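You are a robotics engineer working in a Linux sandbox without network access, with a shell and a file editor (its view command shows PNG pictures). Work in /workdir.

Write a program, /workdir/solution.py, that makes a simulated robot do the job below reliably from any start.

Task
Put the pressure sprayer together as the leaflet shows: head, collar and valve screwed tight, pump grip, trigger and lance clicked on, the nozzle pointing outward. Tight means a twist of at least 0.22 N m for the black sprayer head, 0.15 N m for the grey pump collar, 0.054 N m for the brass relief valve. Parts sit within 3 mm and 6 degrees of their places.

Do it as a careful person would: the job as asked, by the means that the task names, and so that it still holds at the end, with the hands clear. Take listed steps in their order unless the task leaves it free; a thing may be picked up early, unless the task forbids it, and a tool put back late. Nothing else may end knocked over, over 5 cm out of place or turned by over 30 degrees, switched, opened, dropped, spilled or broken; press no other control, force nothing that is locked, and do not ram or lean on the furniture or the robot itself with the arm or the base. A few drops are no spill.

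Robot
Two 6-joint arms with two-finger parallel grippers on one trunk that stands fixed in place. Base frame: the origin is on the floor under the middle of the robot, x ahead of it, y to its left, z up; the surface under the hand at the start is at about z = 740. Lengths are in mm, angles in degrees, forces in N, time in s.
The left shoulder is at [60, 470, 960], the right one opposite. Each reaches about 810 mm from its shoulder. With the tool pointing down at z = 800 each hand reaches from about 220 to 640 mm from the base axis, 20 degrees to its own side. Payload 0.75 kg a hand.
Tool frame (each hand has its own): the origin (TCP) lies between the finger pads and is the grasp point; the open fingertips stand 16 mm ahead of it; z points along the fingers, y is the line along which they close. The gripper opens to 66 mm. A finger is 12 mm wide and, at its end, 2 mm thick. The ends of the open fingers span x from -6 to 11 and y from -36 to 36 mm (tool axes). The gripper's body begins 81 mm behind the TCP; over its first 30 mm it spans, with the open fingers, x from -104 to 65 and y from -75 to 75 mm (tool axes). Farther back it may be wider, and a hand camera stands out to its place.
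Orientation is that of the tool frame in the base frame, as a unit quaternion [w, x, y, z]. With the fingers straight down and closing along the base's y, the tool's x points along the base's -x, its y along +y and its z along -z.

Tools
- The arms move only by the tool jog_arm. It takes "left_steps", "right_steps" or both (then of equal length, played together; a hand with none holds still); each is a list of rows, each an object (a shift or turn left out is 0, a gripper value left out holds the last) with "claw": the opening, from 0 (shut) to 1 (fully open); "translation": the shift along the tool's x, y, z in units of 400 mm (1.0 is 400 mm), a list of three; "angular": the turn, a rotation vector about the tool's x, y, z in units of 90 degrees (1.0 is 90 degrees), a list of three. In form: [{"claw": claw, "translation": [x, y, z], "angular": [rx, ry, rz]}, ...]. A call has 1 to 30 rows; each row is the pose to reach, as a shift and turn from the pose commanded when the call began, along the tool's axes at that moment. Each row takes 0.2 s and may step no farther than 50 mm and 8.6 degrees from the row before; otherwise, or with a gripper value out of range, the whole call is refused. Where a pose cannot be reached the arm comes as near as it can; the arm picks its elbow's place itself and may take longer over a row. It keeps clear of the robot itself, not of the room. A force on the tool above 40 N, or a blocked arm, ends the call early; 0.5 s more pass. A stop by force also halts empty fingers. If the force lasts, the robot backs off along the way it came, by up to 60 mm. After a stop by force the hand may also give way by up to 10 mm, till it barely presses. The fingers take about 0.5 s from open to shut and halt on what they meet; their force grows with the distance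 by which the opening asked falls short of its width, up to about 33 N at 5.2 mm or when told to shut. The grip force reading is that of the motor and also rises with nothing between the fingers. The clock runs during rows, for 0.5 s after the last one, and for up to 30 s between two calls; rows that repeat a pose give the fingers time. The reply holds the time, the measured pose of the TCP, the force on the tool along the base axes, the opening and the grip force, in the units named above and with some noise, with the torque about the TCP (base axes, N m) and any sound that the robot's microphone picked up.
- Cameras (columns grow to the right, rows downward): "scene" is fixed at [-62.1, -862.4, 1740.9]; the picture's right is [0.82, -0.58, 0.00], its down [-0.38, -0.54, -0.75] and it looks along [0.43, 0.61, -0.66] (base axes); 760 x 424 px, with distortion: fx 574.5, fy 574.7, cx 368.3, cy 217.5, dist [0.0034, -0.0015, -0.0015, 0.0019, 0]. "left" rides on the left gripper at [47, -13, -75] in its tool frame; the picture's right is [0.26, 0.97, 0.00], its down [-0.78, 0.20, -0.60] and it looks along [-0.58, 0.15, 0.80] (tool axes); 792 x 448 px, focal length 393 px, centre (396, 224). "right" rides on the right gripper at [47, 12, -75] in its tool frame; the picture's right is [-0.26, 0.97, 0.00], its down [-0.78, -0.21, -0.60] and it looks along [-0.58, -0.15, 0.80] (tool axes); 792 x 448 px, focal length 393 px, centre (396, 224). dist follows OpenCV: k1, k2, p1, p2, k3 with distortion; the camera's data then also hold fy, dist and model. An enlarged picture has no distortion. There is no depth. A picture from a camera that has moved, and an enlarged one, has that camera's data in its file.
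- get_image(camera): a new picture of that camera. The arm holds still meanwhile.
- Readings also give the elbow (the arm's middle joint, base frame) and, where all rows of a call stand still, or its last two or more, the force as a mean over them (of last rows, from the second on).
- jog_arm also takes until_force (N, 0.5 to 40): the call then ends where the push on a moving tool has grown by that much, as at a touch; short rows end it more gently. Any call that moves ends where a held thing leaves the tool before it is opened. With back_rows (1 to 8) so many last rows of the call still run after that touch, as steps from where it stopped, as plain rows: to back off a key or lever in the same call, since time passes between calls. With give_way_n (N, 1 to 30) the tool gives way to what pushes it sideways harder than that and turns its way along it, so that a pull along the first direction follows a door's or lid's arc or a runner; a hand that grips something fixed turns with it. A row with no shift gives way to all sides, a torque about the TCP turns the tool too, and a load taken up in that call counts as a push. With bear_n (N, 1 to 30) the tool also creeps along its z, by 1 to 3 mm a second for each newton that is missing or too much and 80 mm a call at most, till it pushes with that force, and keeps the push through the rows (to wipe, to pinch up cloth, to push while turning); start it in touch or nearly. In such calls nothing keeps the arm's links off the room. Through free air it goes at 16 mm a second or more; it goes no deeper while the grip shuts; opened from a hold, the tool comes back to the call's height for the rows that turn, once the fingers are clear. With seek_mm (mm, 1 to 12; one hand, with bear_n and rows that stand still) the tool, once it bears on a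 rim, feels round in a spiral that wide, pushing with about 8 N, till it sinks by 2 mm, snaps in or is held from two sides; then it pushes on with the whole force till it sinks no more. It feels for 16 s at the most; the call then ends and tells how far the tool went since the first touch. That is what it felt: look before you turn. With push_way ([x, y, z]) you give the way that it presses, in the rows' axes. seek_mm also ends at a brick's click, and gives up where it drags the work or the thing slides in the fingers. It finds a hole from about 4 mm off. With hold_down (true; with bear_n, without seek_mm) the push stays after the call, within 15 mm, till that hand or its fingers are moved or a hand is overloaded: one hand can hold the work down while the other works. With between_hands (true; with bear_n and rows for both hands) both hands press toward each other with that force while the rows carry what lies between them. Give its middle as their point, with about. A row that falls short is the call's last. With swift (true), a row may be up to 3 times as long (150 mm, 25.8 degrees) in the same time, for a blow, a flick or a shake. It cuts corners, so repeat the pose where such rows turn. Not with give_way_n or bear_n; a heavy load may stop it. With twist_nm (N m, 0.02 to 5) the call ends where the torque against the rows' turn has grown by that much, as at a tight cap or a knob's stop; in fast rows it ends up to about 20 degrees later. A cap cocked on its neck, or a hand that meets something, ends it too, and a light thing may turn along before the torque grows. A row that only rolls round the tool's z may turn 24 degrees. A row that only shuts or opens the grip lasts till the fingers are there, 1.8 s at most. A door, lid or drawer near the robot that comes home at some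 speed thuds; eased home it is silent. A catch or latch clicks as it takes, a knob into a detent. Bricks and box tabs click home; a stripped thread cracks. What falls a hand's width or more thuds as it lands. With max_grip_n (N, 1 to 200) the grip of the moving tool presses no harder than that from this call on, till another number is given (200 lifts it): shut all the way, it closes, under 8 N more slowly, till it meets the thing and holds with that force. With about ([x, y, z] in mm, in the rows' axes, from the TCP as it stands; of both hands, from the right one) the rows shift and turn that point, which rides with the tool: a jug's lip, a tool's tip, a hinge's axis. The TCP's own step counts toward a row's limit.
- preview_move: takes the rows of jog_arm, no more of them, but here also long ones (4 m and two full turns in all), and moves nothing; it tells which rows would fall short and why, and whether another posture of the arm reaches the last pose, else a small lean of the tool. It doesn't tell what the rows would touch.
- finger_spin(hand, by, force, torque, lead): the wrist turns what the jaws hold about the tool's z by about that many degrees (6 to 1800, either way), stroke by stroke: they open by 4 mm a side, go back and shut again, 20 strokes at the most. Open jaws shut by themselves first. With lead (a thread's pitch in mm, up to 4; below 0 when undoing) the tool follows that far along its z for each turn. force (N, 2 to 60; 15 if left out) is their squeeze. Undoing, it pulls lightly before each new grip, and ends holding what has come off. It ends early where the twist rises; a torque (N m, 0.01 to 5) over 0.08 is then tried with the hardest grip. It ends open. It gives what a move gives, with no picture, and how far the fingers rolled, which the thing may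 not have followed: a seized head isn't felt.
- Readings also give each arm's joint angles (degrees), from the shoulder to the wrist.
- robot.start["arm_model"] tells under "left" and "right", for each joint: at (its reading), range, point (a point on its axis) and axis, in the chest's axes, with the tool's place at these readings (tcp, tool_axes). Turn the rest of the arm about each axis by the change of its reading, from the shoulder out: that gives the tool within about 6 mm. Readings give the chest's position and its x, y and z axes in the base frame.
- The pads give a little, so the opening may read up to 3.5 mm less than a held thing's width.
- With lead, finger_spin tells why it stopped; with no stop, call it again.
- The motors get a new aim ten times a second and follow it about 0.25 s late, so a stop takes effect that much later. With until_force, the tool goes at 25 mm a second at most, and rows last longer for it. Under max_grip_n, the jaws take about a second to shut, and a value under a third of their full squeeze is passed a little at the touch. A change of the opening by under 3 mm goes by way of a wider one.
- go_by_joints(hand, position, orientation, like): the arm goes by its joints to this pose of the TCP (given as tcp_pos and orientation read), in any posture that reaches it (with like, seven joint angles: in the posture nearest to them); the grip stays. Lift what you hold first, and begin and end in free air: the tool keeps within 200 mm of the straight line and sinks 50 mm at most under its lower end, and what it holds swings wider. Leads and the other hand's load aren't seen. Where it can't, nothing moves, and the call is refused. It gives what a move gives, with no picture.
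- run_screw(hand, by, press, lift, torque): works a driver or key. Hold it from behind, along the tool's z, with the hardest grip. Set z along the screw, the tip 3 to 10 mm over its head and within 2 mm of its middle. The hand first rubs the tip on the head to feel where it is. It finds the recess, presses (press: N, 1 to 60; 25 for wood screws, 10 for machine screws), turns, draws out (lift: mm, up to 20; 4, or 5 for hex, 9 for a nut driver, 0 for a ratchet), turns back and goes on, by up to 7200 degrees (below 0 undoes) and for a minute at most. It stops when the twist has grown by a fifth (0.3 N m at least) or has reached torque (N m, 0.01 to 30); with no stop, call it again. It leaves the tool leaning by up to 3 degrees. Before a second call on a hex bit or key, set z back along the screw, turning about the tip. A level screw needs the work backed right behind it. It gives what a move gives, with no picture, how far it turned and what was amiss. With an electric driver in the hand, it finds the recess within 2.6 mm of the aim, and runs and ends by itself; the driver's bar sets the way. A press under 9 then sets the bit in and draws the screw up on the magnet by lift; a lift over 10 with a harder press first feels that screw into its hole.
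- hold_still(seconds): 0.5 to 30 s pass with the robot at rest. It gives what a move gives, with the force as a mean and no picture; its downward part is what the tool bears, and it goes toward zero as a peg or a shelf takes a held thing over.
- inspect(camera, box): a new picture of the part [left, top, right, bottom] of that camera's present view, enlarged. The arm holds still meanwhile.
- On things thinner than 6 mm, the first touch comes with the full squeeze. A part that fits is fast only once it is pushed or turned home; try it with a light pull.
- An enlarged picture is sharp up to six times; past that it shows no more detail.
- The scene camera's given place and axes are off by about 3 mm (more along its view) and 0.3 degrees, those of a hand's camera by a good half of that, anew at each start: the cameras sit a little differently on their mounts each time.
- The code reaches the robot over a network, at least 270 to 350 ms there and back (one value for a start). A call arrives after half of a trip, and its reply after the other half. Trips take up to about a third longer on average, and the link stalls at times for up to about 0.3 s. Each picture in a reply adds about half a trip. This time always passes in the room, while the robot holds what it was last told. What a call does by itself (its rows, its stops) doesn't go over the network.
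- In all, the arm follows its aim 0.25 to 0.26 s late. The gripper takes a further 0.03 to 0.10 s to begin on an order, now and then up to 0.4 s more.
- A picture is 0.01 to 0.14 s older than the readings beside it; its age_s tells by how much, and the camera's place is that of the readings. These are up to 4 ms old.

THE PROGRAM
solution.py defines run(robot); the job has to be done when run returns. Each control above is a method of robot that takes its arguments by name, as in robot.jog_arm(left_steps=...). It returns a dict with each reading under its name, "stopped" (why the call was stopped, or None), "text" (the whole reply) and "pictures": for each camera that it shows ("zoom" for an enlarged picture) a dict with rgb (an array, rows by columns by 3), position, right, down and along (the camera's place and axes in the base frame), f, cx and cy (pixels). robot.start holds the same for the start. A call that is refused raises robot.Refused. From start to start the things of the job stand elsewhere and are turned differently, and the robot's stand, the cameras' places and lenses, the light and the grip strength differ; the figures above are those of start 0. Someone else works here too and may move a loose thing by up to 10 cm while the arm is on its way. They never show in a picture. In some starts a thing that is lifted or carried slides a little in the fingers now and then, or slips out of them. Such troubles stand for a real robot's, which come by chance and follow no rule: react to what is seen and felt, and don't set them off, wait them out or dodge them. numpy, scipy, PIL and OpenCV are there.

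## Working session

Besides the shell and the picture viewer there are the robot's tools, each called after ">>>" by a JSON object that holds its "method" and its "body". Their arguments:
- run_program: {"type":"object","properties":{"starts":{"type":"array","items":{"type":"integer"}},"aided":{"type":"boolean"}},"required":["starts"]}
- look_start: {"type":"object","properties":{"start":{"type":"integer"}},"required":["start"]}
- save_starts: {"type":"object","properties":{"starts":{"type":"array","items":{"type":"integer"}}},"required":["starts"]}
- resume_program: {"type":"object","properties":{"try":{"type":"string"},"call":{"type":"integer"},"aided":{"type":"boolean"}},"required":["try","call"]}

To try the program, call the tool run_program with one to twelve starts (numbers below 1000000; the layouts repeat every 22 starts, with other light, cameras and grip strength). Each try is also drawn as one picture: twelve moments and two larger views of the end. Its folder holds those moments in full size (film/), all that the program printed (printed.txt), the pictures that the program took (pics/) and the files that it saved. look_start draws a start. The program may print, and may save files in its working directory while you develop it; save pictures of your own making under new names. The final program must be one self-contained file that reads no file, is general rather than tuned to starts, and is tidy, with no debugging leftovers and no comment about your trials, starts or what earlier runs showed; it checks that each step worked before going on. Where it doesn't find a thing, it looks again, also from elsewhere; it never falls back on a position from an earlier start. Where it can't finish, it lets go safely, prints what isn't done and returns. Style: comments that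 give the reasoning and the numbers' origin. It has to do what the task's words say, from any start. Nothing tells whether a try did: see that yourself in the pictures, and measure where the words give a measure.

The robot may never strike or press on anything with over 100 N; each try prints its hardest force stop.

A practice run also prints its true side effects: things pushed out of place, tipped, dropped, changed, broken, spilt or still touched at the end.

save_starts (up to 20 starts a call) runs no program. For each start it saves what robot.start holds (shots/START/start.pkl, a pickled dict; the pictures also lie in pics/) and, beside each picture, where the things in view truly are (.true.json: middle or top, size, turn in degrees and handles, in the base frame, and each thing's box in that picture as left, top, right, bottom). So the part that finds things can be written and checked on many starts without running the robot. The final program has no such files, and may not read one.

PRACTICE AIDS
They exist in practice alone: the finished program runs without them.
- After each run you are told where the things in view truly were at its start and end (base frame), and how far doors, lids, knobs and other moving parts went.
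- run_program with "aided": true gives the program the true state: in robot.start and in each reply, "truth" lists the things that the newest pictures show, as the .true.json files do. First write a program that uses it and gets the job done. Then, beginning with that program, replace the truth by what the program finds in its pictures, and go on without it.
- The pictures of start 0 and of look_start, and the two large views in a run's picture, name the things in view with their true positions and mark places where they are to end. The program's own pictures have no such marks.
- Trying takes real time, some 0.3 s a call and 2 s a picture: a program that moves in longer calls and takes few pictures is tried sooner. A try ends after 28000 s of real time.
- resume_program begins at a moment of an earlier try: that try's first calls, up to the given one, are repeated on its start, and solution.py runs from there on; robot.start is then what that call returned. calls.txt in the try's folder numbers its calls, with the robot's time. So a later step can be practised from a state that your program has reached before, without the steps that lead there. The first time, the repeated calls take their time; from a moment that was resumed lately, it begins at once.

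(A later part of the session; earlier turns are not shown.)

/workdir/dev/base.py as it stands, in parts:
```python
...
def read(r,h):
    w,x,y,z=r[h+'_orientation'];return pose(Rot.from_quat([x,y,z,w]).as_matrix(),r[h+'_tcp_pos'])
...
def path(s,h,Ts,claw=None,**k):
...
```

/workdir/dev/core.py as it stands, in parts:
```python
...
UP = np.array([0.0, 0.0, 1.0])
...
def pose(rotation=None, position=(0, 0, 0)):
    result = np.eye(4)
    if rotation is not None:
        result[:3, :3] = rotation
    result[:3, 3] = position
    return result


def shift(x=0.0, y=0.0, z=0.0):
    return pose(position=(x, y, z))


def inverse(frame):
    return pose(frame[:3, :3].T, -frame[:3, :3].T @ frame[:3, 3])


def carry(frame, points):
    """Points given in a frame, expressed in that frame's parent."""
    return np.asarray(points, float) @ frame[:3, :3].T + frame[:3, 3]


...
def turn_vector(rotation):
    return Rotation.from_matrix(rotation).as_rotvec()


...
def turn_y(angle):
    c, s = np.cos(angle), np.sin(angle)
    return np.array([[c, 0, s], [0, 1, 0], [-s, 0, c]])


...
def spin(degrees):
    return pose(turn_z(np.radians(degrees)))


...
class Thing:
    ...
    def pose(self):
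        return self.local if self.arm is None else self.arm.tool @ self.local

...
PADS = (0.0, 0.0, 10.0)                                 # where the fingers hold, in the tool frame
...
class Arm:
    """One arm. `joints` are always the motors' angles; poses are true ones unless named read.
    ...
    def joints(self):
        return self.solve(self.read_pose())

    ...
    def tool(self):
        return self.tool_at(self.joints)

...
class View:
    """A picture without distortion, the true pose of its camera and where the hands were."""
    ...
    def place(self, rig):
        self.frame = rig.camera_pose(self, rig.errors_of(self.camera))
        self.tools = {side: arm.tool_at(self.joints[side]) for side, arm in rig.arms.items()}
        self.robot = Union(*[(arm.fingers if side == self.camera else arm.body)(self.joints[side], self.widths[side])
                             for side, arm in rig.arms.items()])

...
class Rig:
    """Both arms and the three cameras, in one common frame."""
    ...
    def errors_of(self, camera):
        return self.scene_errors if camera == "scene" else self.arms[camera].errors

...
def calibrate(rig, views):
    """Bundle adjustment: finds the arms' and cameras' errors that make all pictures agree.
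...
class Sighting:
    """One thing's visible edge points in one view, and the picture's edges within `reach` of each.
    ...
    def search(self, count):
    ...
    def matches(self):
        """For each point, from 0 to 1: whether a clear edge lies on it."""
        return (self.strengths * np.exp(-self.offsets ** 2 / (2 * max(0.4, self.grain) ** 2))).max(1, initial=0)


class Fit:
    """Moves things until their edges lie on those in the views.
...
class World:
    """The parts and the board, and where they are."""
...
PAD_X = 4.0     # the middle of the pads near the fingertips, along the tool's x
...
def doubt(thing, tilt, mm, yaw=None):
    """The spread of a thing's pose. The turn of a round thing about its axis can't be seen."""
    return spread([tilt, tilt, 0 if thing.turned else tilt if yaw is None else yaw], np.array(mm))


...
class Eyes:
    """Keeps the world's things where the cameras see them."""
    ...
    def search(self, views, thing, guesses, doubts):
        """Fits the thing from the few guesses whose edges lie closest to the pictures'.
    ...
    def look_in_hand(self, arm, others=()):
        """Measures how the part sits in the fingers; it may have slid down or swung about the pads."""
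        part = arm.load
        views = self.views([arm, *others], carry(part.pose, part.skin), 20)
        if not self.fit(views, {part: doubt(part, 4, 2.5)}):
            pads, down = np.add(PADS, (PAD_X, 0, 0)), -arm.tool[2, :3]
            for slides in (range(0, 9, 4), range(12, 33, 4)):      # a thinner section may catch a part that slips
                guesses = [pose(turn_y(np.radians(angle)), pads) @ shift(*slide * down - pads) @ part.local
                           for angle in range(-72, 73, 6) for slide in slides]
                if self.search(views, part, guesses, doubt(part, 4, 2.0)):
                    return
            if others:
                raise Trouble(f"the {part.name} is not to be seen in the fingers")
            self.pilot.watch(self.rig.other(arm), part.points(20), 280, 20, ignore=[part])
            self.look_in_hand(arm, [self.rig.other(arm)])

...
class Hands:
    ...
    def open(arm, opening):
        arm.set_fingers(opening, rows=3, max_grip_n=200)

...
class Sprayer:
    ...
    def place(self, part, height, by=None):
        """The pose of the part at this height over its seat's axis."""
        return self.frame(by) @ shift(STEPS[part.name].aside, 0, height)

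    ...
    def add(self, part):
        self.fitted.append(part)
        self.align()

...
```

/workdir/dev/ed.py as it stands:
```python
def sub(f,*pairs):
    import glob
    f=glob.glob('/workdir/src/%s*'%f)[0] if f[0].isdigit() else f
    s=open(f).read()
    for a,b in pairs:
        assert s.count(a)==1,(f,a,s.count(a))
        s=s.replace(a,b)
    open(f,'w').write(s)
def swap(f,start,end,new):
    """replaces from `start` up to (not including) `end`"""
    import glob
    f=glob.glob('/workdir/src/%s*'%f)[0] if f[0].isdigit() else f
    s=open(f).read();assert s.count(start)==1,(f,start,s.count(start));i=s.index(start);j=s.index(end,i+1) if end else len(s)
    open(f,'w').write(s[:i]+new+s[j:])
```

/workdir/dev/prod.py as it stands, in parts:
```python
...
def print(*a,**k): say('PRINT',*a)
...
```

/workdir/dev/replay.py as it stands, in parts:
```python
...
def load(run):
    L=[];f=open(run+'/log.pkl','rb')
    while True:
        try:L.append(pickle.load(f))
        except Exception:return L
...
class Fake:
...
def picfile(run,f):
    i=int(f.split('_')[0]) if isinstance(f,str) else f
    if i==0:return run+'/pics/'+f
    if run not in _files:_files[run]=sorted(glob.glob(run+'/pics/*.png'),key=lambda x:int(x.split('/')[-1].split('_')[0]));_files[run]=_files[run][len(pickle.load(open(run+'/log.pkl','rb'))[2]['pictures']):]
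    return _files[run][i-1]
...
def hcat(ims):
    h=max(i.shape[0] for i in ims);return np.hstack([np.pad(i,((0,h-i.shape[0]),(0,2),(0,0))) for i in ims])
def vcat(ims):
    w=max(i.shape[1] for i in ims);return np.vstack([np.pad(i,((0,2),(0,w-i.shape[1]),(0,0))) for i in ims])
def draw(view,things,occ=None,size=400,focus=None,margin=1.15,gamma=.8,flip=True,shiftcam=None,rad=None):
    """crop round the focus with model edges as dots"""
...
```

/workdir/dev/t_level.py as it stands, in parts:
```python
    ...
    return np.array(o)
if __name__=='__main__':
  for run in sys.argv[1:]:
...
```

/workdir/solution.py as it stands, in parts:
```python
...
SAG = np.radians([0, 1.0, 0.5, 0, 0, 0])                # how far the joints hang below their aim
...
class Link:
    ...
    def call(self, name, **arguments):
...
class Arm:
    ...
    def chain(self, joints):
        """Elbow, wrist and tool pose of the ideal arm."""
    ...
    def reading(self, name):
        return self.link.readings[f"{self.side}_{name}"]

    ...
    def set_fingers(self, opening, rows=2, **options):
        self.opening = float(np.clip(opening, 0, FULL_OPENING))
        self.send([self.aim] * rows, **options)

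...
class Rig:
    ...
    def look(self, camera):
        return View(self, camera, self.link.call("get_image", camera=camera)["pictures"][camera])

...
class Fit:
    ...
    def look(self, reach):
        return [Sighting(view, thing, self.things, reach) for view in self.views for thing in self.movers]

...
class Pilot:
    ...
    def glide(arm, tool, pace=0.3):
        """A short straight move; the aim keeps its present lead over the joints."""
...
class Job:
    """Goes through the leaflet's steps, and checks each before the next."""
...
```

```bash
cd /workdir && cat > dev/t_swung.py <<'EOF'
from replay import *
import json,time,os
def pic(run,name):
    p=json.load(open(f'{run}/pics/{name}.json'));p['rgb']=cv2.imread(f'{run}/pics/{name}.png')[:,:,::-1];return p
def open_clean(run,start):
    rig=Rig(Fake(pickle.load(open(f'/workdir/shots/{start}/start.pkl','rb'))))
    f=f'/tmp/cal{start}.pkl'
    if not os.path.exists(f):
        names=sorted((os.path.basename(x)[:-4] for x in glob.glob(run+'/pics/*.png')),key=lambda x:int(x.split('_')[0]))[3:29]
        views=[View(rig,n.split('_')[1].replace('zoom','scene'),pic(run,n)) for n in names]
        calibrate(rig,views);pickle.dump({c:rig.errors_of(c) for c in('left','right','scene')},open(f,'wb'))
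    for c,e in pickle.load(open(f,'rb')).items():rig.errors_of(c)[:]=e
    return rig
def views_at(rig,run,**names):
    V={s:View(rig,s,pic(run,n)) for s,n in names.items()}
    for v in V.values():
        for s in V:v.joints[s]=V[s].joints[s]
        v.widths={'left':66,'right':13.5};v.place(rig)
    return list(V.values())
if __name__=='__main__':
    run='/workdir/runs/057_start260';rig=open_clean(run,260);W=World();E=Eyes(rig,W,None);l=W.parts['lance'];R=rig.arms['right'];ims=[]
    for names in (dict(right='976_zoom'),dict(right='980_zoom',left='981_zoom'),dict(right='1017_zoom',left='1018_zoom')):
        V=views_at(rig,run,**names);tool=V[0].tools['right']
        Arm.tool=property(lambda s,V=V:V[0].tools[s.side])
        if names['right']=='976_zoom':
            local=shift(PAD_X,0,8)@pose(tool[:3,:3]).T@spin(-90)@shift(z=-27);print('pitch',np.degrees(np.arcsin(-tool[2,2])),local)
        l.arm=R;l.local=local
        pads,down=np.add(PADS,(PAD_X,0,0)),-tool[2,:3];res=[]
        G={(a,s):pose(turn_y(np.radians(a)),pads)@shift(*s*down-pads)@local for a in range(-72,73,6) for s in range(0,33,4)}
        mer={}
        for k,l.local in G.items():
            S=[Sighting(v,l,W.things,12.) for v in V];near=np.concatenate([(s.strengths*np.exp(-s.offsets**2/8)).max(1,initial=0) for s in S]);mer[k]=near.sum()/(len(near)+10)
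        print('top merits',[(k,round(float(mer[k]),2)) for k in sorted(mer,key=mer.get)[::-1] if k[1]<9][:8])
        for k,l.local in G.items():
            if k[1]<13 and k[0]>0:
                q=Fit(V,{l:doubt(l,4,2.)},W.things).quality[l];res.append((q,k,l.local))
        res.sort(key=lambda r:-r[0]);print([(round(float(q),2),k,round(float(mer[k]),2)) for q,k,_ in res[:8]])
        l.local=res[0][2];print('rot',np.degrees(turn_vector((l.local@inverse(local))[:3,:3])),'hold point in tool',carry(l.local,UP*27),'pads in part',carry(inverse(l.local),pads))
        ims+=[draw(v,[l],size=320,flip=False) for v in V]
    cv2.imwrite('v/m.png',hcat(ims))
EOF
time ./py dev/t_swung.py
```

```text
pitch 80.57626153676462 [[ 0.98  0.14 -0.16  8.4 ]
 [ 0.15 -0.99  0.02 -0.47]
 [-0.16 -0.04 -0.99 34.64]
 [ 0.    0.    0.    1.  ]]
top merits [((24, 4), 0.41), ((-24, 4), 0.39), ((-48, 8), 0.39), ((-42, 8), 0.38), ((-24, 8), 0.38), ((-66, 0), 0.38), ((-66, 8), 0.38), ((-42, 4), 0.38)]
[(0.28, (18, 0), 0.33), (0.26, (18, 4), 0.3), (0.26, (24, 12), 0.3), (0.25, (24, 8), 0.35), (0.25, (6, 12), 0.33), (0.24, (6, 8), 0.3), (0.24, (30, 12), 0.32), (0.24, (24, 4), 0.41)]
rot [-1.57 18.78  2.01] hold point in tool [ 5.63 -0.39  9.35] pads in part [-1.65 -0.69 27.19]
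top merits [((-36, 0), 0.37), ((-30, 0), 0.36), ((-36, 4), 0.36), ((-30, 4), 0.36), ((-42, 4), 0.35), ((-54, 4), 0.35), ((-24, 4), 0.35), ((-42, 0), 0.35)]
[(0.24, (6, 8), 0.25), (0.21, (6, 4), 0.25), (0.2, (12, 8), 0.22), (0.2, (72, 8), 0.24), (0.2, (24, 8), 0.28), (0.19, (6, 12), 0.3), (0.19, (12, 0), 0.21), (0.19, (18, 0), 0.29)]
rot [3.1  3.61 0.76] hold point in tool [ 7.13 -1.45 14.59] pads in part [-1.8  -1.42 32.27]
top merits [((-18, 0), 0.33), ((-18, 4), 0.32), ((-42, 4), 0.32), ((-48, 4), 0.31), ((18, 0), 0.31), ((-54, 4), 0.31), ((-48, 0), 0.31), ((-54, 0), 0.31)]
[(0.28, (6, 8), 0.23), (0.22, (6, 12), 0.23), (0.2, (18, 0), 0.31), (0.2, (72, 4), 0.2), (0.19, (72, 12), 0.25), (0.19, (18, 4), 0.27), (0.19, (24, 8), 0.25), (0.18, (24, 4), 0.3)]
rot [1.32 4.16 8.01] hold point in tool [ 4.78 -2.81 13.97] pads in part [ 0.96 -2.59 31.08]
real	0m34.278s
user	0m34.760s
sys	0m0.252s
```

View /workdir/v/m.png

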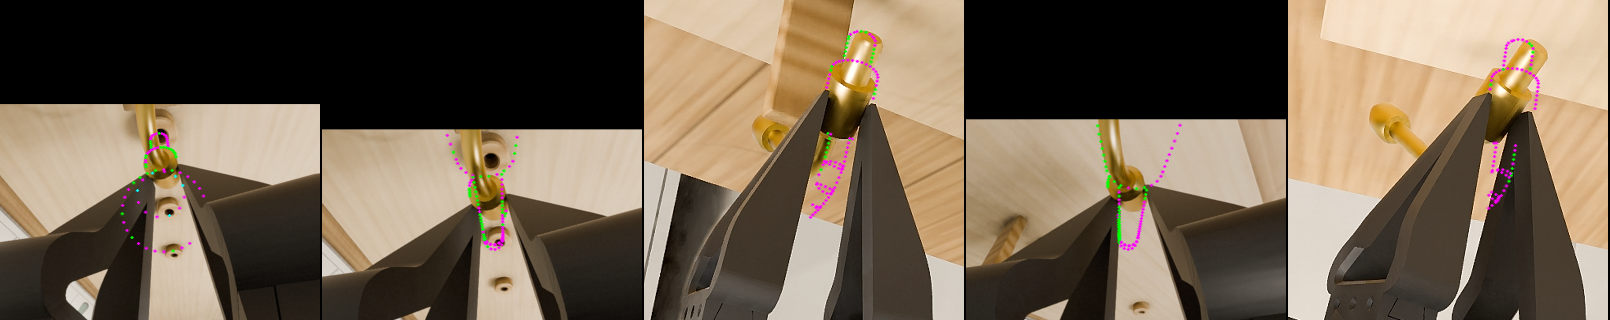

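```bash
cd /workdir && sed -i 's/k\[1\]<13 and k\[0\]>0/k[1]<13 and k[0]<-15/' dev/t_swung.py && time ./py dev/t_swung.py
```

```text
pitch 80.57626153676462 [[ 0.98  0.14 -0.16  8.4 ]
 [ 0.15 -0.99  0.02 -0.47]
 [-0.16 -0.04 -0.99 34.64]
 [ 0.    0.    0.    1.  ]]
top merits [((24, 4), 0.41), ((-24, 4), 0.39), ((-48, 8), 0.39), ((-42, 8), 0.38), ((-24, 8), 0.38), ((-66, 0), 0.38), ((-66, 8), 0.38), ((-42, 4), 0.38)]
[(0.35, (-30, 12), 0.4), (0.35, (-24, 12), 0.4), (0.34, (-48, 4), 0.32), (0.33, (-48, 8), 0.39), (0.31, (-54, 0), 0.31), (0.31, (-48, 0), 0.33), (0.31, (-72, 0), 0.37), (0.31, (-60, 0), 0.36)]
rot [ -4.27 -26.27  -1.86] hold point in tool [ 2.73  0.98 23.07] pads in part [-2.59 -0.09 39.91]
top merits [((-36, 0), 0.37), ((-30, 0), 0.36), ((-36, 4), 0.36), ((-30, 4), 0.36), ((-42, 4), 0.35), ((-54, 4), 0.35), ((-24, 4), 0.35), ((-42, 0), 0.35)]
[(0.36, (-54, 4), 0.35), (0.36, (-60, 0), 0.33), (0.36, (-48, 8), 0.34), (0.35, (-66, 0), 0.33), (0.35, (-60, 4), 0.34), (0.35, (-54, 0), 0.34), (0.33, (-66, 4), 0.33), (0.33, (-48, 4), 0.35)]
rot [ -0.58 -53.58   0.67] hold point in tool [ 3.07  1.74 11.49] pads in part [-0.65  1.68 28.69]
top merits [((-18, 0), 0.33), ((-18, 4), 0.32), ((-42, 4), 0.32), ((-48, 4), 0.31), ((18, 0), 0.31), ((-54, 4), 0.31), ((-48, 0), 0.31), ((-54, 0), 0.31)]
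[(0.37, (-60, 0), 0.29), (0.34, (-54, 0), 0.31), (0.33, (-54, 4), 0.31), (0.33, (-48, 4), 0.31), (0.3, (-72, 4), 0.22), (0.3, (-66, 8), 0.24), (0.3, (-66, 0), 0.26), (0.3, (-54, 8), 0.26)]
rot [ -0.93 -52.51  -5.  ] hold point in tool [ 7.68  1.94 12.34] pads in part [-4.41  1.64 26.23]
real	0m20.246s
user	0m20.111s
sys	0m0.132s
```

View /workdir/v/m.png

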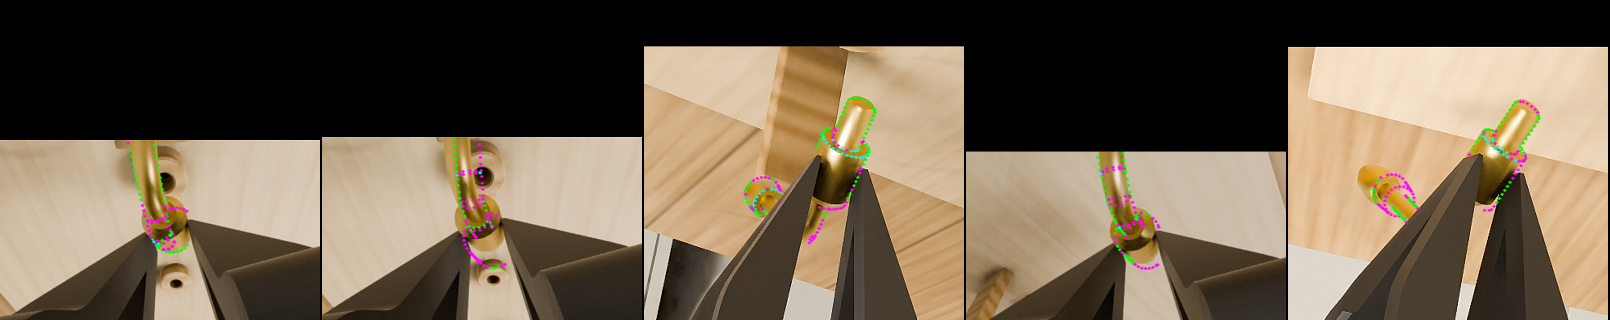

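```bash
cd /workdir && cat > /tmp/a.py <<'EOF'
from t_swung import *
run='/workdir/runs/057_start260';rig=open_clean(run,260);W=World();E=Eyes(rig,W,None);l=W.parts['lance'];R=rig.arms['right'];ims=[]
rng=np.random.default_rng(0)
for names in (dict(right='976_zoom'),dict(right='980_zoom',left='981_zoom'),dict(right='1017_zoom',left='1018_zoom')):
    V=views_at(rig,run,**names);tool=V[0].tools['right']
    Arm.tool=property(lambda s,V=V:V[0].tools[s.side])
    if names['right']=='976_zoom':local=shift(PAD_X,0,8)@pose(tool[:3,:3]).T@spin(-90)@shift(z=-27)
    l.arm=R;pads=np.add(PADS,(PAD_X,0,0));res=[]
    for k in range(150):
        l.local=shift(*rng.normal([1,0,4],[3,1,4]))@pose(turn_y(np.radians(rng.uniform(-75,-30))),pads)@shift(*-pads)@local@spin(rng.normal(0,10))
        for _ in range(2):q=Fit(V,{l:doubt(l,4,2.)},W.things).quality[l]
        res.append((q,l.local))
    res.sort(key=lambda r:-r[0])
    for q,L in res[:5]:print('%.2f'%q,'rot',np.degrees(turn_vector((L@inverse(local))[:3,:3])),'hold point in tool',carry(L,UP*27),'pads in part',carry(inverse(L),pads))
    l.local=res[0][1];F=Fit(V,{l:doubt(l,.1,.05)},W.things);print([round(float(s.matches().mean()),2) for s in F.sightings],F.state[6:])
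    ims+=[draw(v,[l],size=400,flip=False,focus=carry(l.pose,UP*27),rad=32) for v in V]
cv2.imwrite('v/m.png',vcat([hcat(ims[:3]),hcat(ims[3:])]))
EOF
time ./py /tmp/a.py
```

```text
0.51 rot [ -0.34 -53.66   0.08] hold point in tool [ 8.95  0.03 16.09] pads in part [-7.71 -1.14 27.9 ]
0.51 rot [  2.76 -50.06  -5.45] hold point in tool [ 9.42  0.4  13.88] pads in part [-6.65  0.06 26.37]
0.51 rot [  0.19 -53.49  -0.95] hold point in tool [ 8.88  0.04 16.15] pads in part [-7.72 -0.98 28.02]
0.51 rot [  1.68 -51.49  -3.38] hold point in tool [ 9.34  0.31 14.41] pads in part [-6.92 -0.3  26.67]
0.50 rot [  0.3  -52.48  -0.62] hold point in tool [ 9.45  0.27 14.57] pads in part [-7.07 -0.71 26.61]
[0.5] [-0. -0. -0.]
0.48 rot [  2.31 -50.88  -5.01] hold point in tool [ 9.73  0.52 13.29] pads in part [-6.49  0.1  25.63]
0.48 rot [  2.26 -50.9   -4.94] hold point in tool [ 9.79  0.53 13.22] pads in part [-6.48  0.1  25.53]
0.48 rot [  2.22 -50.9   -4.9 ] hold point in tool [ 9.77  0.53 13.25] pads in part [-6.49  0.11 25.58]
0.48 rot [  2.23 -50.91  -4.92] hold point in tool [ 9.8   0.53 13.2 ] pads in part [-6.48  0.11 25.51]
0.48 rot [  2.19 -50.91  -4.9 ] hold point in tool [ 9.77  0.53 13.27] pads in part [-6.5   0.1  25.59]
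[0.5, 0.48] [-0.    0.    0.   -0.03  0.09 -0.24]
0.51 rot [ -1.46 -52.9    2.51] hold point in tool [ 9.59  0.29 14.45] pads in part [-7.04 -1.12 26.38]
0.50 rot [ -1.53 -52.88   2.58] hold point in tool [ 9.55  0.28 14.55] pads in part [-7.07 -1.14 26.48]
0.50 rot [ -1.76 -52.93   2.75] hold point in tool [ 9.59  0.35 14.4 ] pads in part [-7.   -1.09 26.34]
0.50 rot [ -1.69 -52.9    2.7 ] hold point in tool [ 9.53  0.31 14.56] pads in part [-7.07 -1.13 26.5 ]
0.50 rot [ -1.71 -52.89   2.72] hold point in tool [ 9.53  0.31 14.57] pads in part [-7.07 -1.13 26.51]
[0.5, 0.48] [-0.   -0.   -0.    0.92  0.16  0.04]
real	1m12.956s
user	1m12.629s
sys	0m0.292s
```

View /workdir/v/m.png

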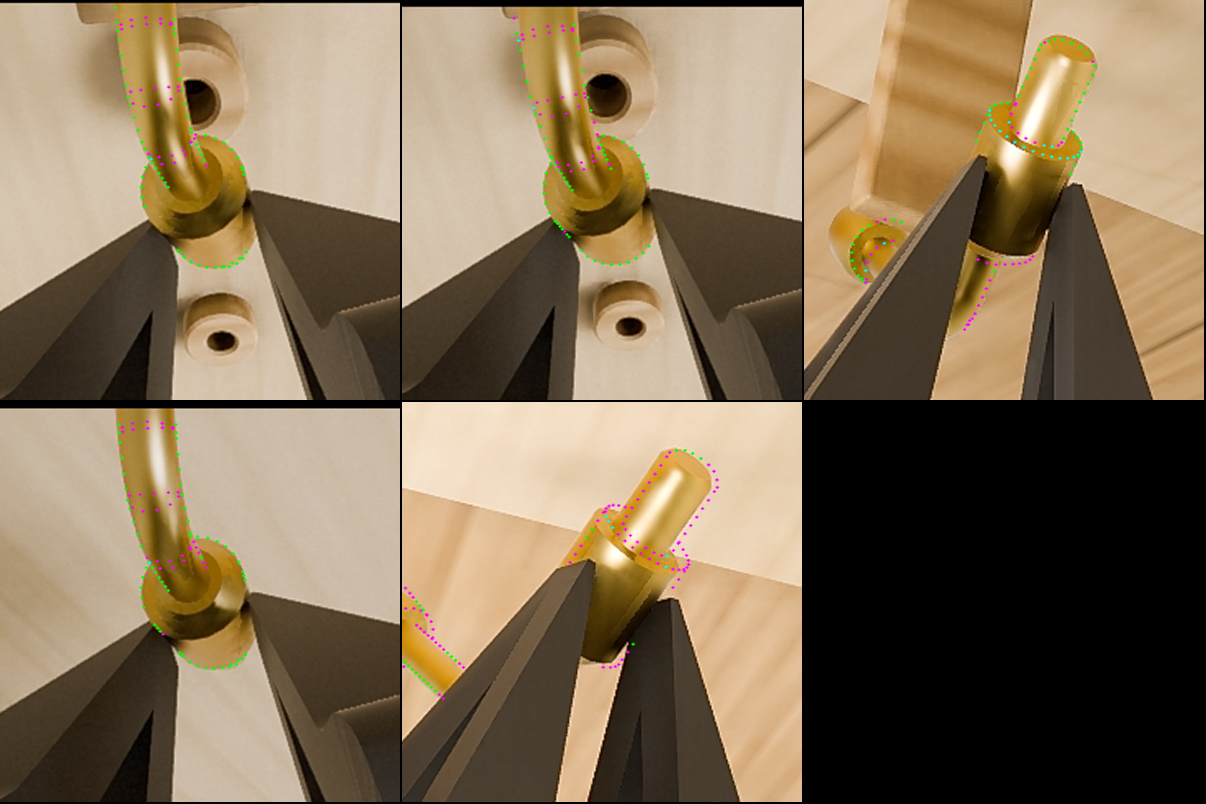

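```bash
cd /workdir; cat > dev/x_close.py <<'EOF'
# practice only: looks at the lance before and after closing and while lifting
def run(robot):
    import pickle,types
    now=robot.start
    class P:
        start=pickle.load(open('/workdir/shots/260/start.pkl','rb'))
        def __getattr__(s,n):return getattr(robot,n)
    job=Job(P());rig=job.rig
    for c,e in pickle.load(open('/workdir/cache/cal260.pkl','rb')).items():rig.errors_of(c)[:]=e
    R=rig.arms['right'];rig.link.readings=now;R.aim=R.chain(R.joints-SAG)[2];R.opening=20.6
    def note(s):print(s,'w',R.width,'grip',R.reading('grasp_force'),'F',R.reading('force'),'tcp',carry(R.tool,PADS).round(1))
    note('open');rig.look('right')
    R.set_fingers(0,rows=3,max_grip_n=200);note('shut');rig.look('right')
    job.pilot.glide(R,shift(z=45)@R.tool);note('lifted');rig.look('right')
    rig.link.call('hold_still',seconds=3);note('later');rig.look('right')
EOF
cp /tmp/cal260.pkl cache/; ./build dev/x_close.py
```

```text
(no output)
```

>>> {"method": "resume_program", "body": {"try": "057_start260", "call": 915}}

```text
start 260: the program ran to its end; ended at 1619 s after 7 calls; force stops 0; side effects: sp lance is still touched; picture: runs/059_start260/film.png
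truly, at the start (base frame, mm): teal sprayer flask middle [520.0, 57.0, 824.0], turned 7.0 degrees; white strainer tube middle [417.0, 349.0, 797.0], turned 7.0 degrees; red neck seal middle [472.0, 203.0, 759.0], turned -91.0 degrees; brass pump barrel middle [653.0, 38.0, 808.0], turned -47.0 degrees; piston rod middle [467.0, -157.0, 820.0], turned -91.0 degrees; black sprayer head middle [707.0, 191.0, 780.0], turned 157.0 degrees; grey pump collar middle [390.0, -61.0, 755.0], turned 98.0 degrees; yellow pump grip middle [677.0, -139.0, 764.0], turned -66.0 degrees; brass relief valve middle [408.0, -184.0, 761.0], turned 119.0 degrees; red thumb trigger middle [665.0, -363.0, 760.0], turned -112.0 degrees; brass spray lance middle [574.0, -353.0, 789.0], turned -91.0 degrees; sprayer kit board middle [559.0, -28.0, 776.0], turned -91.0 degrees
truly, at the end (base frame, mm): teal sprayer flask middle [282.0, 58.0, 815.0], turned 21.0 degrees; white strainer tube middle [282.0, 57.0, 853.0], turned -71.0 degrees; red neck seal middle [282.0, 57.0, 895.0], turned 62.0 degrees; brass pump barrel middle [282.0, 57.0, 882.0], turned 73.0 degrees; piston rod middle [282.0, 57.0, 898.0], turned -34.0 degrees; black sprayer head middle [281.0, 76.0, 907.0], turned -87.0 degrees; grey pump collar middle [282.0, 58.0, 937.0], turned -90.0 degrees; yellow pump grip middle [282.0, 57.0, 969.0], turned 100.0 degrees; brass spray lance middle [574.0, -355.0, 799.0], turned -98.0 degrees; sprayer leaflet middle [843.0, -187.0, 873.0], turned -90.0 degrees; sprayer kit board middle [559.0, -28.0, 776.0], turned -91.0 degrees; silver flecked pothos middle [847.0, -534.0, 838.0], turned 90.0 degrees; rust glazed pot middle [845.0, -540.0, 780.0], turned 90.0 degrees
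open w 21.1 grip 0.1 F [-0.1, 0.1, 0.8] tcp [ 572.4 -323.5  773.9]
shut w 14.6 grip 32.0 F [-5.2, -0.9, 1.0] tcp [ 571.9 -323.6  773.8]
lifted w 14.6 grip 32.5 F [-0.4, -0.2, -5.2] tcp [ 570.5 -322.8  811.1]
later w 14.6 grip 32.0 F [1.2, 0.3, -4.0] tcp [ 571.5 -322.7  812.7]
```

```bash
cd /workdir && ./build && md5sum solution.py; ls runs/058*/pics | grep png | sort -n | tail -6
```

```text
d471a9ae8ed7b829315ba4a190bc4f1f  solution.py
ls: cannot access 'runs/058*/pics': No such file or directory
```

```bash
cd /workdir; ls runs/059*/pics | grep png | sort -n | tail -8; ./py dev/mont.py 2 700 $(ls runs/059_start260/pics/*right.png | awk -F/ '{print $NF, $0}' | sort -n | tail -4 | cut -d' ' -f2)
```

```text
975_right.png
977_right.png
979_right.png
981_right.png
```

View /workdir/v/m.png

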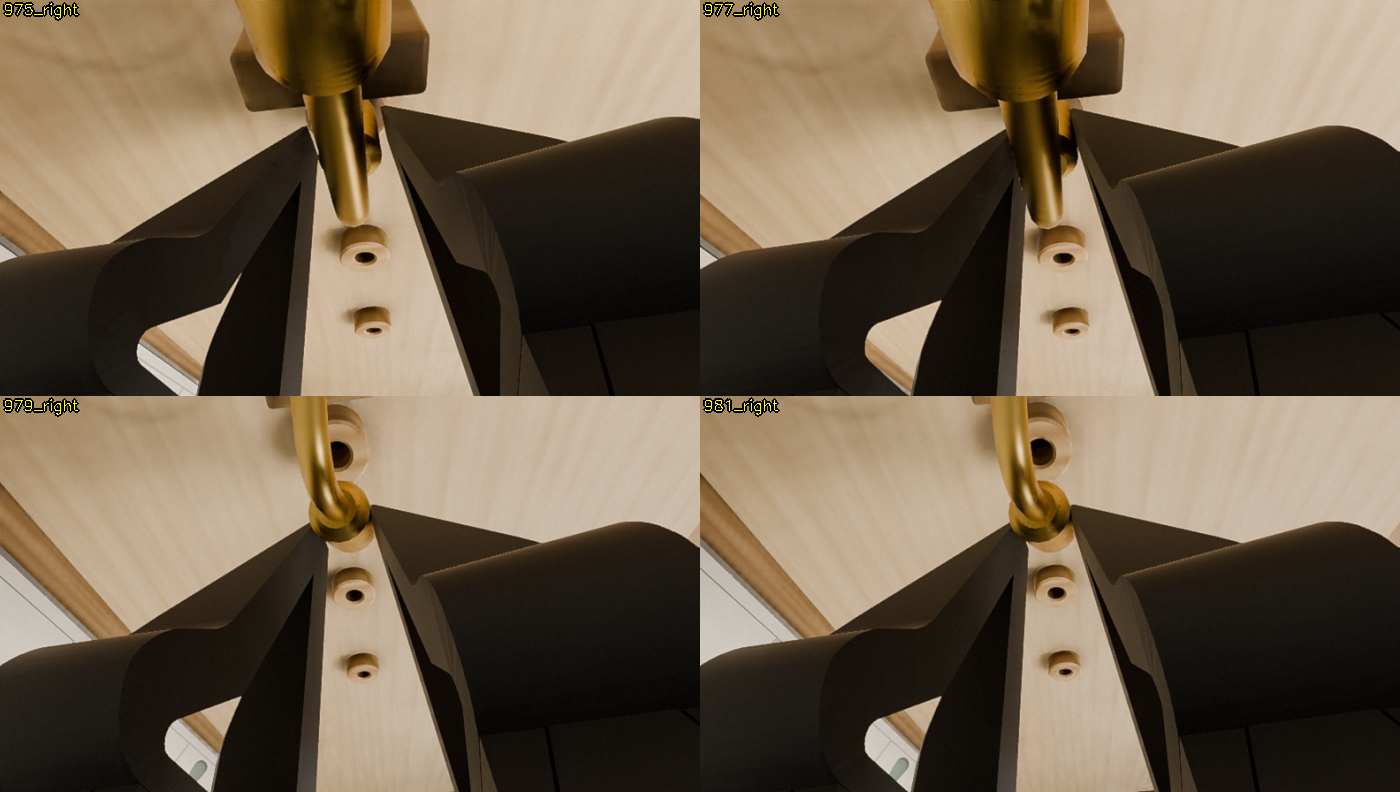

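```bash
cd /workdir && python3 - <<'EOF'
s=open('dev/x_close.py').read()
i=s.index("    job.pilot.glide")
s=s[:i]+"""    T=R.tool
    for z in (6,11,16,21,26,31,38,45):job.pilot.glide(R,shift(z=z)@T);note('up%d'%z);rig.look('right')
"""
open('dev/x_close.py','w').write(s)
EOF
./build dev/x_close.py
```

```text
(no output)
```

>>> {"method": "resume_program", "body": {"try": "057_start260", "call": 915}}

```text
start 260: the program ran to its end; ended at 1627 s after 19 calls; force stops 0; side effects: sp lance is still touched; picture: runs/060_start260/film.png
truly, at the start (base frame, mm): teal sprayer flask middle [520.0, 57.0, 824.0], turned 7.0 degrees; white strainer tube middle [417.0, 349.0, 797.0], turned 7.0 degrees; red neck seal middle [472.0, 203.0, 759.0], turned -91.0 degrees; brass pump barrel middle [653.0, 38.0, 808.0], turned -47.0 degrees; piston rod middle [467.0, -157.0, 820.0], turned -91.0 degrees; black sprayer head middle [707.0, 191.0, 780.0], turned 157.0 degrees; grey pump collar middle [390.0, -61.0, 755.0], turned 98.0 degrees; yellow pump grip middle [677.0, -139.0, 764.0], turned -66.0 degrees; brass relief valve middle [408.0, -184.0, 761.0], turned 119.0 degrees; red thumb trigger middle [665.0, -363.0, 760.0], turned -112.0 degrees; brass spray lance middle [574.0, -353.0, 789.0], turned -91.0 degrees; sprayer kit board middle [559.0, -28.0, 776.0], turned -91.0 degrees
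truly, at the end (base frame, mm): teal sprayer flask middle [282.0, 58.0, 815.0], turned 21.0 degrees; black sprayer head middle [281.0, 76.0, 907.0], turned -87.0 degrees; grey pump collar middle [282.0, 58.0, 937.0], turned -90.0 degrees; yellow pump grip middle [282.0, 57.0, 969.0], turned 100.0 degrees; brass relief valve middle [280.0, 98.0, 925.0], turned -104.0 degrees; red thumb trigger middle [278.0, 128.0, 924.0], turned 89.0 degrees; brass spray lance middle [574.0, -354.0, 835.0], turned -92.0 degrees; sprayer leaflet middle [843.0, -187.0, 873.0], turned -90.0 degrees; sprayer kit board middle [559.0, -28.0, 776.0], turned -91.0 degrees; silver flecked pothos middle [847.0, -534.0, 838.0], turned 90.0 degrees; rust glazed pot middle [845.0, -540.0, 780.0], turned 90.0 degrees
open w 21.1 grip 0.1 F [-0.1, 0.1, 0.8] tcp [ 572.4 -323.5  773.9]
shut w 14.6 grip 32.5 F [-5.6, -2.5, 0.6] tcp [ 571.9 -323.5  773.8]
up6 w 14.6 grip 31.8 F [2.1, 0.7, -3.1] tcp [ 571.6 -323.1  776.2]
up11 w 14.6 grip 32.2 F [9.2, 2.7, -6.0] tcp [ 571.7 -323.3  780.6]
up16 w 14.6 grip 32.0 F [11.3, 3.7, -4.2] tcp [ 571.2 -323.4  790.5]
up21 w 14.6 grip 32.3 F [-1.0, 0.0, -3.4] tcp [ 570.7 -323.2  795.2]
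up26 w 14.6 grip 31.6 F [9.7, 2.2, -3.1] tcp [ 571.  -324.1  797.7]
up31 w 14.6 grip 31.5 F [-0.8, -0.4, -4.2] tcp [ 572.9 -323.4  806.7]
up38 w 14.6 grip 32.4 F [0.6, 0.5, -4.8] tcp [ 571.8 -322.9  811.4]
up45 w 14.6 grip 32.3 F [1.5, 0.5, -4.0] tcp [ 571.4 -323.9  820. ]
```

```bash
cd /workdir && ./build && md5sum solution.py; D=$(ls -d runs/06*_start260 | tail -1); ./py dev/mont.py 3 480 $(ls $D/pics/*right.png | awk -F/ '{print $NF, $0}' | sort -n | tail -9 | cut -d' ' -f2)
```

```text
d471a9ae8ed7b829315ba4a190bc4f1f  solution.py
```

View /workdir/v/m.png

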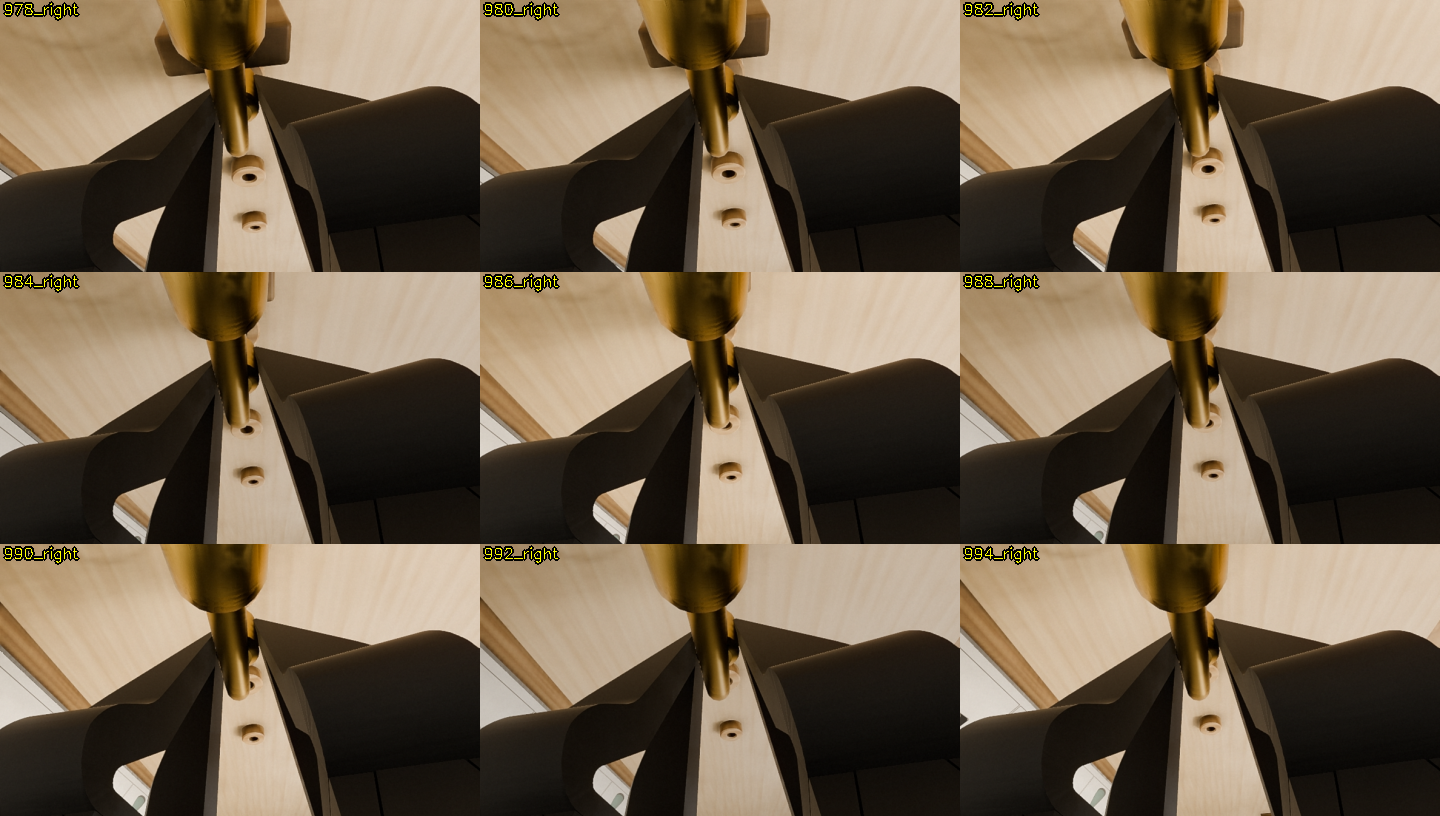

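```bash
cd /workdir && sed -i 's/(6,11,16,21,26,31,38,45)/(6,11,16,21,26,71)/' dev/x_close.py && ./build dev/x_close.py
```

```text
(no output)
```

>>> {"method": "resume_program", "body": {"try": "057_start260", "call": 915}}

```text
start 260: the program ran to its end; ended at 1624 s after 15 calls; force stops 0; side effects: sp lance is still touched; picture: runs/061_start260/film.png
truly, at the start (base frame, mm): teal sprayer flask middle [520.0, 57.0, 824.0], turned 7.0 degrees; white strainer tube middle [417.0, 349.0, 797.0], turned 7.0 degrees; red neck seal middle [472.0, 203.0, 759.0], turned -91.0 degrees; brass pump barrel middle [653.0, 38.0, 808.0], turned -47.0 degrees; piston rod middle [467.0, -157.0, 820.0], turned -91.0 degrees; black sprayer head middle [707.0, 191.0, 780.0], turned 157.0 degrees; grey pump collar middle [390.0, -61.0, 755.0], turned 98.0 degrees; yellow pump grip middle [677.0, -139.0, 764.0], turned -66.0 degrees; brass relief valve middle [408.0, -184.0, 761.0], turned 119.0 degrees; red thumb trigger middle [665.0, -363.0, 760.0], turned -112.0 degrees; brass spray lance middle [574.0, -353.0, 789.0], turned -91.0 degrees; sprayer kit board middle [559.0, -28.0, 776.0], turned -91.0 degrees
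truly, at the end (base frame, mm): teal sprayer flask middle [282.0, 58.0, 815.0], turned 21.0 degrees; black sprayer head middle [281.0, 76.0, 907.0], turned -87.0 degrees; grey pump collar middle [282.0, 58.0, 937.0], turned -90.0 degrees; yellow pump grip middle [282.0, 57.0, 969.0], turned 100.0 degrees; brass relief valve middle [280.0, 98.0, 925.0], turned -104.0 degrees; red thumb trigger middle [278.0, 128.0, 924.0], turned 89.0 degrees; brass spray lance middle [574.0, -353.0, 861.0], turned -92.0 degrees; sprayer leaflet middle [843.0, -187.0, 873.0], turned -90.0 degrees; sprayer kit board middle [559.0, -28.0, 776.0], turned -91.0 degrees; silver flecked pothos middle [847.0, -534.0, 838.0], turned 90.0 degrees; rust glazed pot middle [845.0, -540.0, 780.0], turned 90.0 degrees
open w 21.1 grip 0.1 F [-0.1, 0.1, 0.8] tcp [ 572.4 -323.5  773.9]
shut w 14.6 grip 32.5 F [-5.6, -2.5, 0.6] tcp [ 571.9 -323.5  773.8]
up6 w 14.6 grip 31.8 F [2.1, 0.7, -3.1] tcp [ 571.6 -323.1  776.2]
up11 w 14.6 grip 32.2 F [7.1, 2.0, -6.6] tcp [ 571.5 -323.4  779.6]
up16 w 14.6 grip 32.0 F [11.3, 3.7, -4.1] tcp [ 571.2 -323.4  791.1]
up21 w 14.6 grip 32.3 F [-1.5, 0.1, -3.1] tcp [ 571.4 -323.1  796.2]
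up26 w 14.6 grip 31.9 F [0.2, -1.4, -5.2] tcp [ 571.5 -323.7  797.9]
up71 w 14.6 grip 32.5 F [-0.1, 0.3, -4.8] tcp [ 571.3 -322.8  845.8]
```

```bash
cd /workdir && ./build && md5sum solution.py; D=$(ls -d runs/06*_start260 | tail -1); ./py dev/mont.py 3 480 $(ls $D/pics/*right.png | awk -F/ '{print $NF, $0}' | sort -n | tail -3 | cut -d' ' -f2)
```

```text
d471a9ae8ed7b829315ba4a190bc4f1f  solution.py
```

View /workdir/v/m.png

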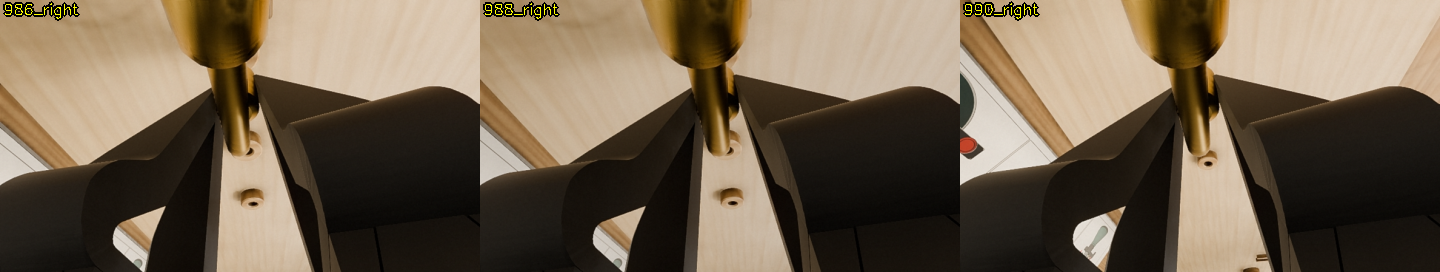

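```bash
cd /workdir && cat > /tmp/e1.py <<'EOF'
from ed import *
sub('70',
("""it may have slid down or swung about the pads.\"\"\"""","""it may have slid down, or swung about the pads or their tips.\"\"\""""),
("""            pads, down = np.add(PADS, (PAD_X, 0, 0)), -arm.tool[2, :3]
""","""            pivots, down = np.array([(PAD_X, 0, 10), (PAD_X, 0, 16)]), -arm.tool[2, :3]
"""),
("""                guesses = [pose(turn_y(np.radians(angle)), pads) @ shift(*slide * down - pads) @ part.local
                           for angle in range(-72, 73, 6) for slide in slides]
""","""                guesses = [pose(turn_y(np.radians(angle)), pivot) @ shift(*slide * down - pivot) @ part.local
                           for pivot in pivots for angle in range(-72, 73, 6) for slide in slides]
"""))
EOF
./py /tmp/e1.py; cat build | head; cat > /tmp/a.py <<'EOF'
from t_swung import *
run='/workdir/runs/057_start260';rig=open_clean(run,260);W=World();E=Eyes(rig,W,None);l=W.parts['lance'];R=rig.arms['right'];ims=[]
rng=np.random.default_rng(0)
for names in (dict(right='976_zoom'),dict(right='980_zoom',left='981_zoom'),dict(right='1017_zoom',left='1018_zoom')):
    V=views_at(rig,run,**names);tool=V[0].tools['right']
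    Arm.tool=property(lambda s,V=V:V[0].tools[s.side])
    if names['right']=='976_zoom':local0=shift(PAD_X,0,8)@pose(tool[:3,:3]).T@spin(-90)@shift(z=-27);down=-tool[2,:3]
    l.arm=R
    for kind in ('before','after'):
      out=[]
      for k in range(6):
        local=shift(*rng.normal(0,1,3)*[1,.3,1]*(k>0))@local0;t0=time.process_time()
        P=np.array([(PAD_X,0,10),(PAD_X,0,16)])
        if kind=='before':G=[pose(turn_y(np.radians(a)),p)@shift(*s*down-p)@local for p in P for a in range(-72,73,6) for s in (0,4,8)]
        else:G=[pose(turn_y(np.radians(a)),p+s*down)@shift(*-p)@local for p in P for a in range(-72,73,6) for s in (0,4,8)]
        l.local=local;q=E.search(V,l,G,doubt(l,4,2.));out.append('%.2f%s'%(q,'(%.0f %s)'%(np.degrees(turn_vector((l.local@inverse(local))[:3,:3]))[1],carry(l.local,UP*27).round()) if q else ''))
      print(kind,*out,'%.0fs'%(time.process_time()-t0))
EOF
time ./py /tmp/a.py
```

```text
#!/bin/bash
# ./build            -> clean solution.py
# ./build dev/x.py   -> solution.py with dev hooks and that script appended
cd /workdir; cat src/*.py > dev/core.py
if [ -n "$1" ]; then cat dev/core.py dev/hook.py "$@" > solution.py; else cp dev/core.py solution.py; fi
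python3 -m py_compile solution.py
before 0.50(-53 [ 9.  0. 15.]) 0.51(-53 [ 9.  0. 15.]) 0.51(-55 [ 9. -0. 17.]) 0.50(-53 [ 9.  0. 15.]) 0.49(-53 [10.  0. 14.]) 0.51(-53 [ 9.  0. 15.]) 1s
after 0.52(-54 [ 9. -0. 17.]) 0.51(-54 [ 9. -0. 17.]) 0.52(-54 [ 9. -0. 16.]) 0.50(-53 [ 9.  0. 15.]) 0.50(-53 [ 9.  0. 15.]) 0.52(-54 [ 9.  0. 16.]) 1s
before 0.47(-53 [10.  0. 14.]) 0.46(-53 [10.  0. 14.]) 0.47(-53 [10.  0. 14.]) 0.46(-53 [10.  0. 14.]) 0.47(-53 [10.  0. 14.]) 0.47(-53 [10.  0. 14.]) 3s
after 0.47(-51 [10.  1. 13.]) 0.47(-51 [10.  1. 13.]) 0.47(-51 [10.  1. 13.]) 0.46(-53 [10.  0. 14.]) 0.46(-53 [10.  0. 14.]) 0.47(-51 [10.  1. 13.]) 3s
before 0.50(-53 [10.  0. 14.]) 0.50(-53 [10.  0. 14.]) 0.50(-53 [10.  0. 14.]) 0.50(-53 [10.  0. 14.]) 0.50(-53 [10.  0. 14.]) 0.50(-53 [10.  0. 14.]) 3s
after 0.50(-53 [10.  0. 14.]) 0.50(-53 [10.  0. 14.]) 0.50(-53 [10.  0. 14.]) 0.50(-53 [10.  0. 14.]) 0.51(-53 [10.  0. 14.]) 0.50(-53 [10.  0. 14.]) 3s
real	1m33.527s
user	1m33.323s
sys	0m0.176s
```

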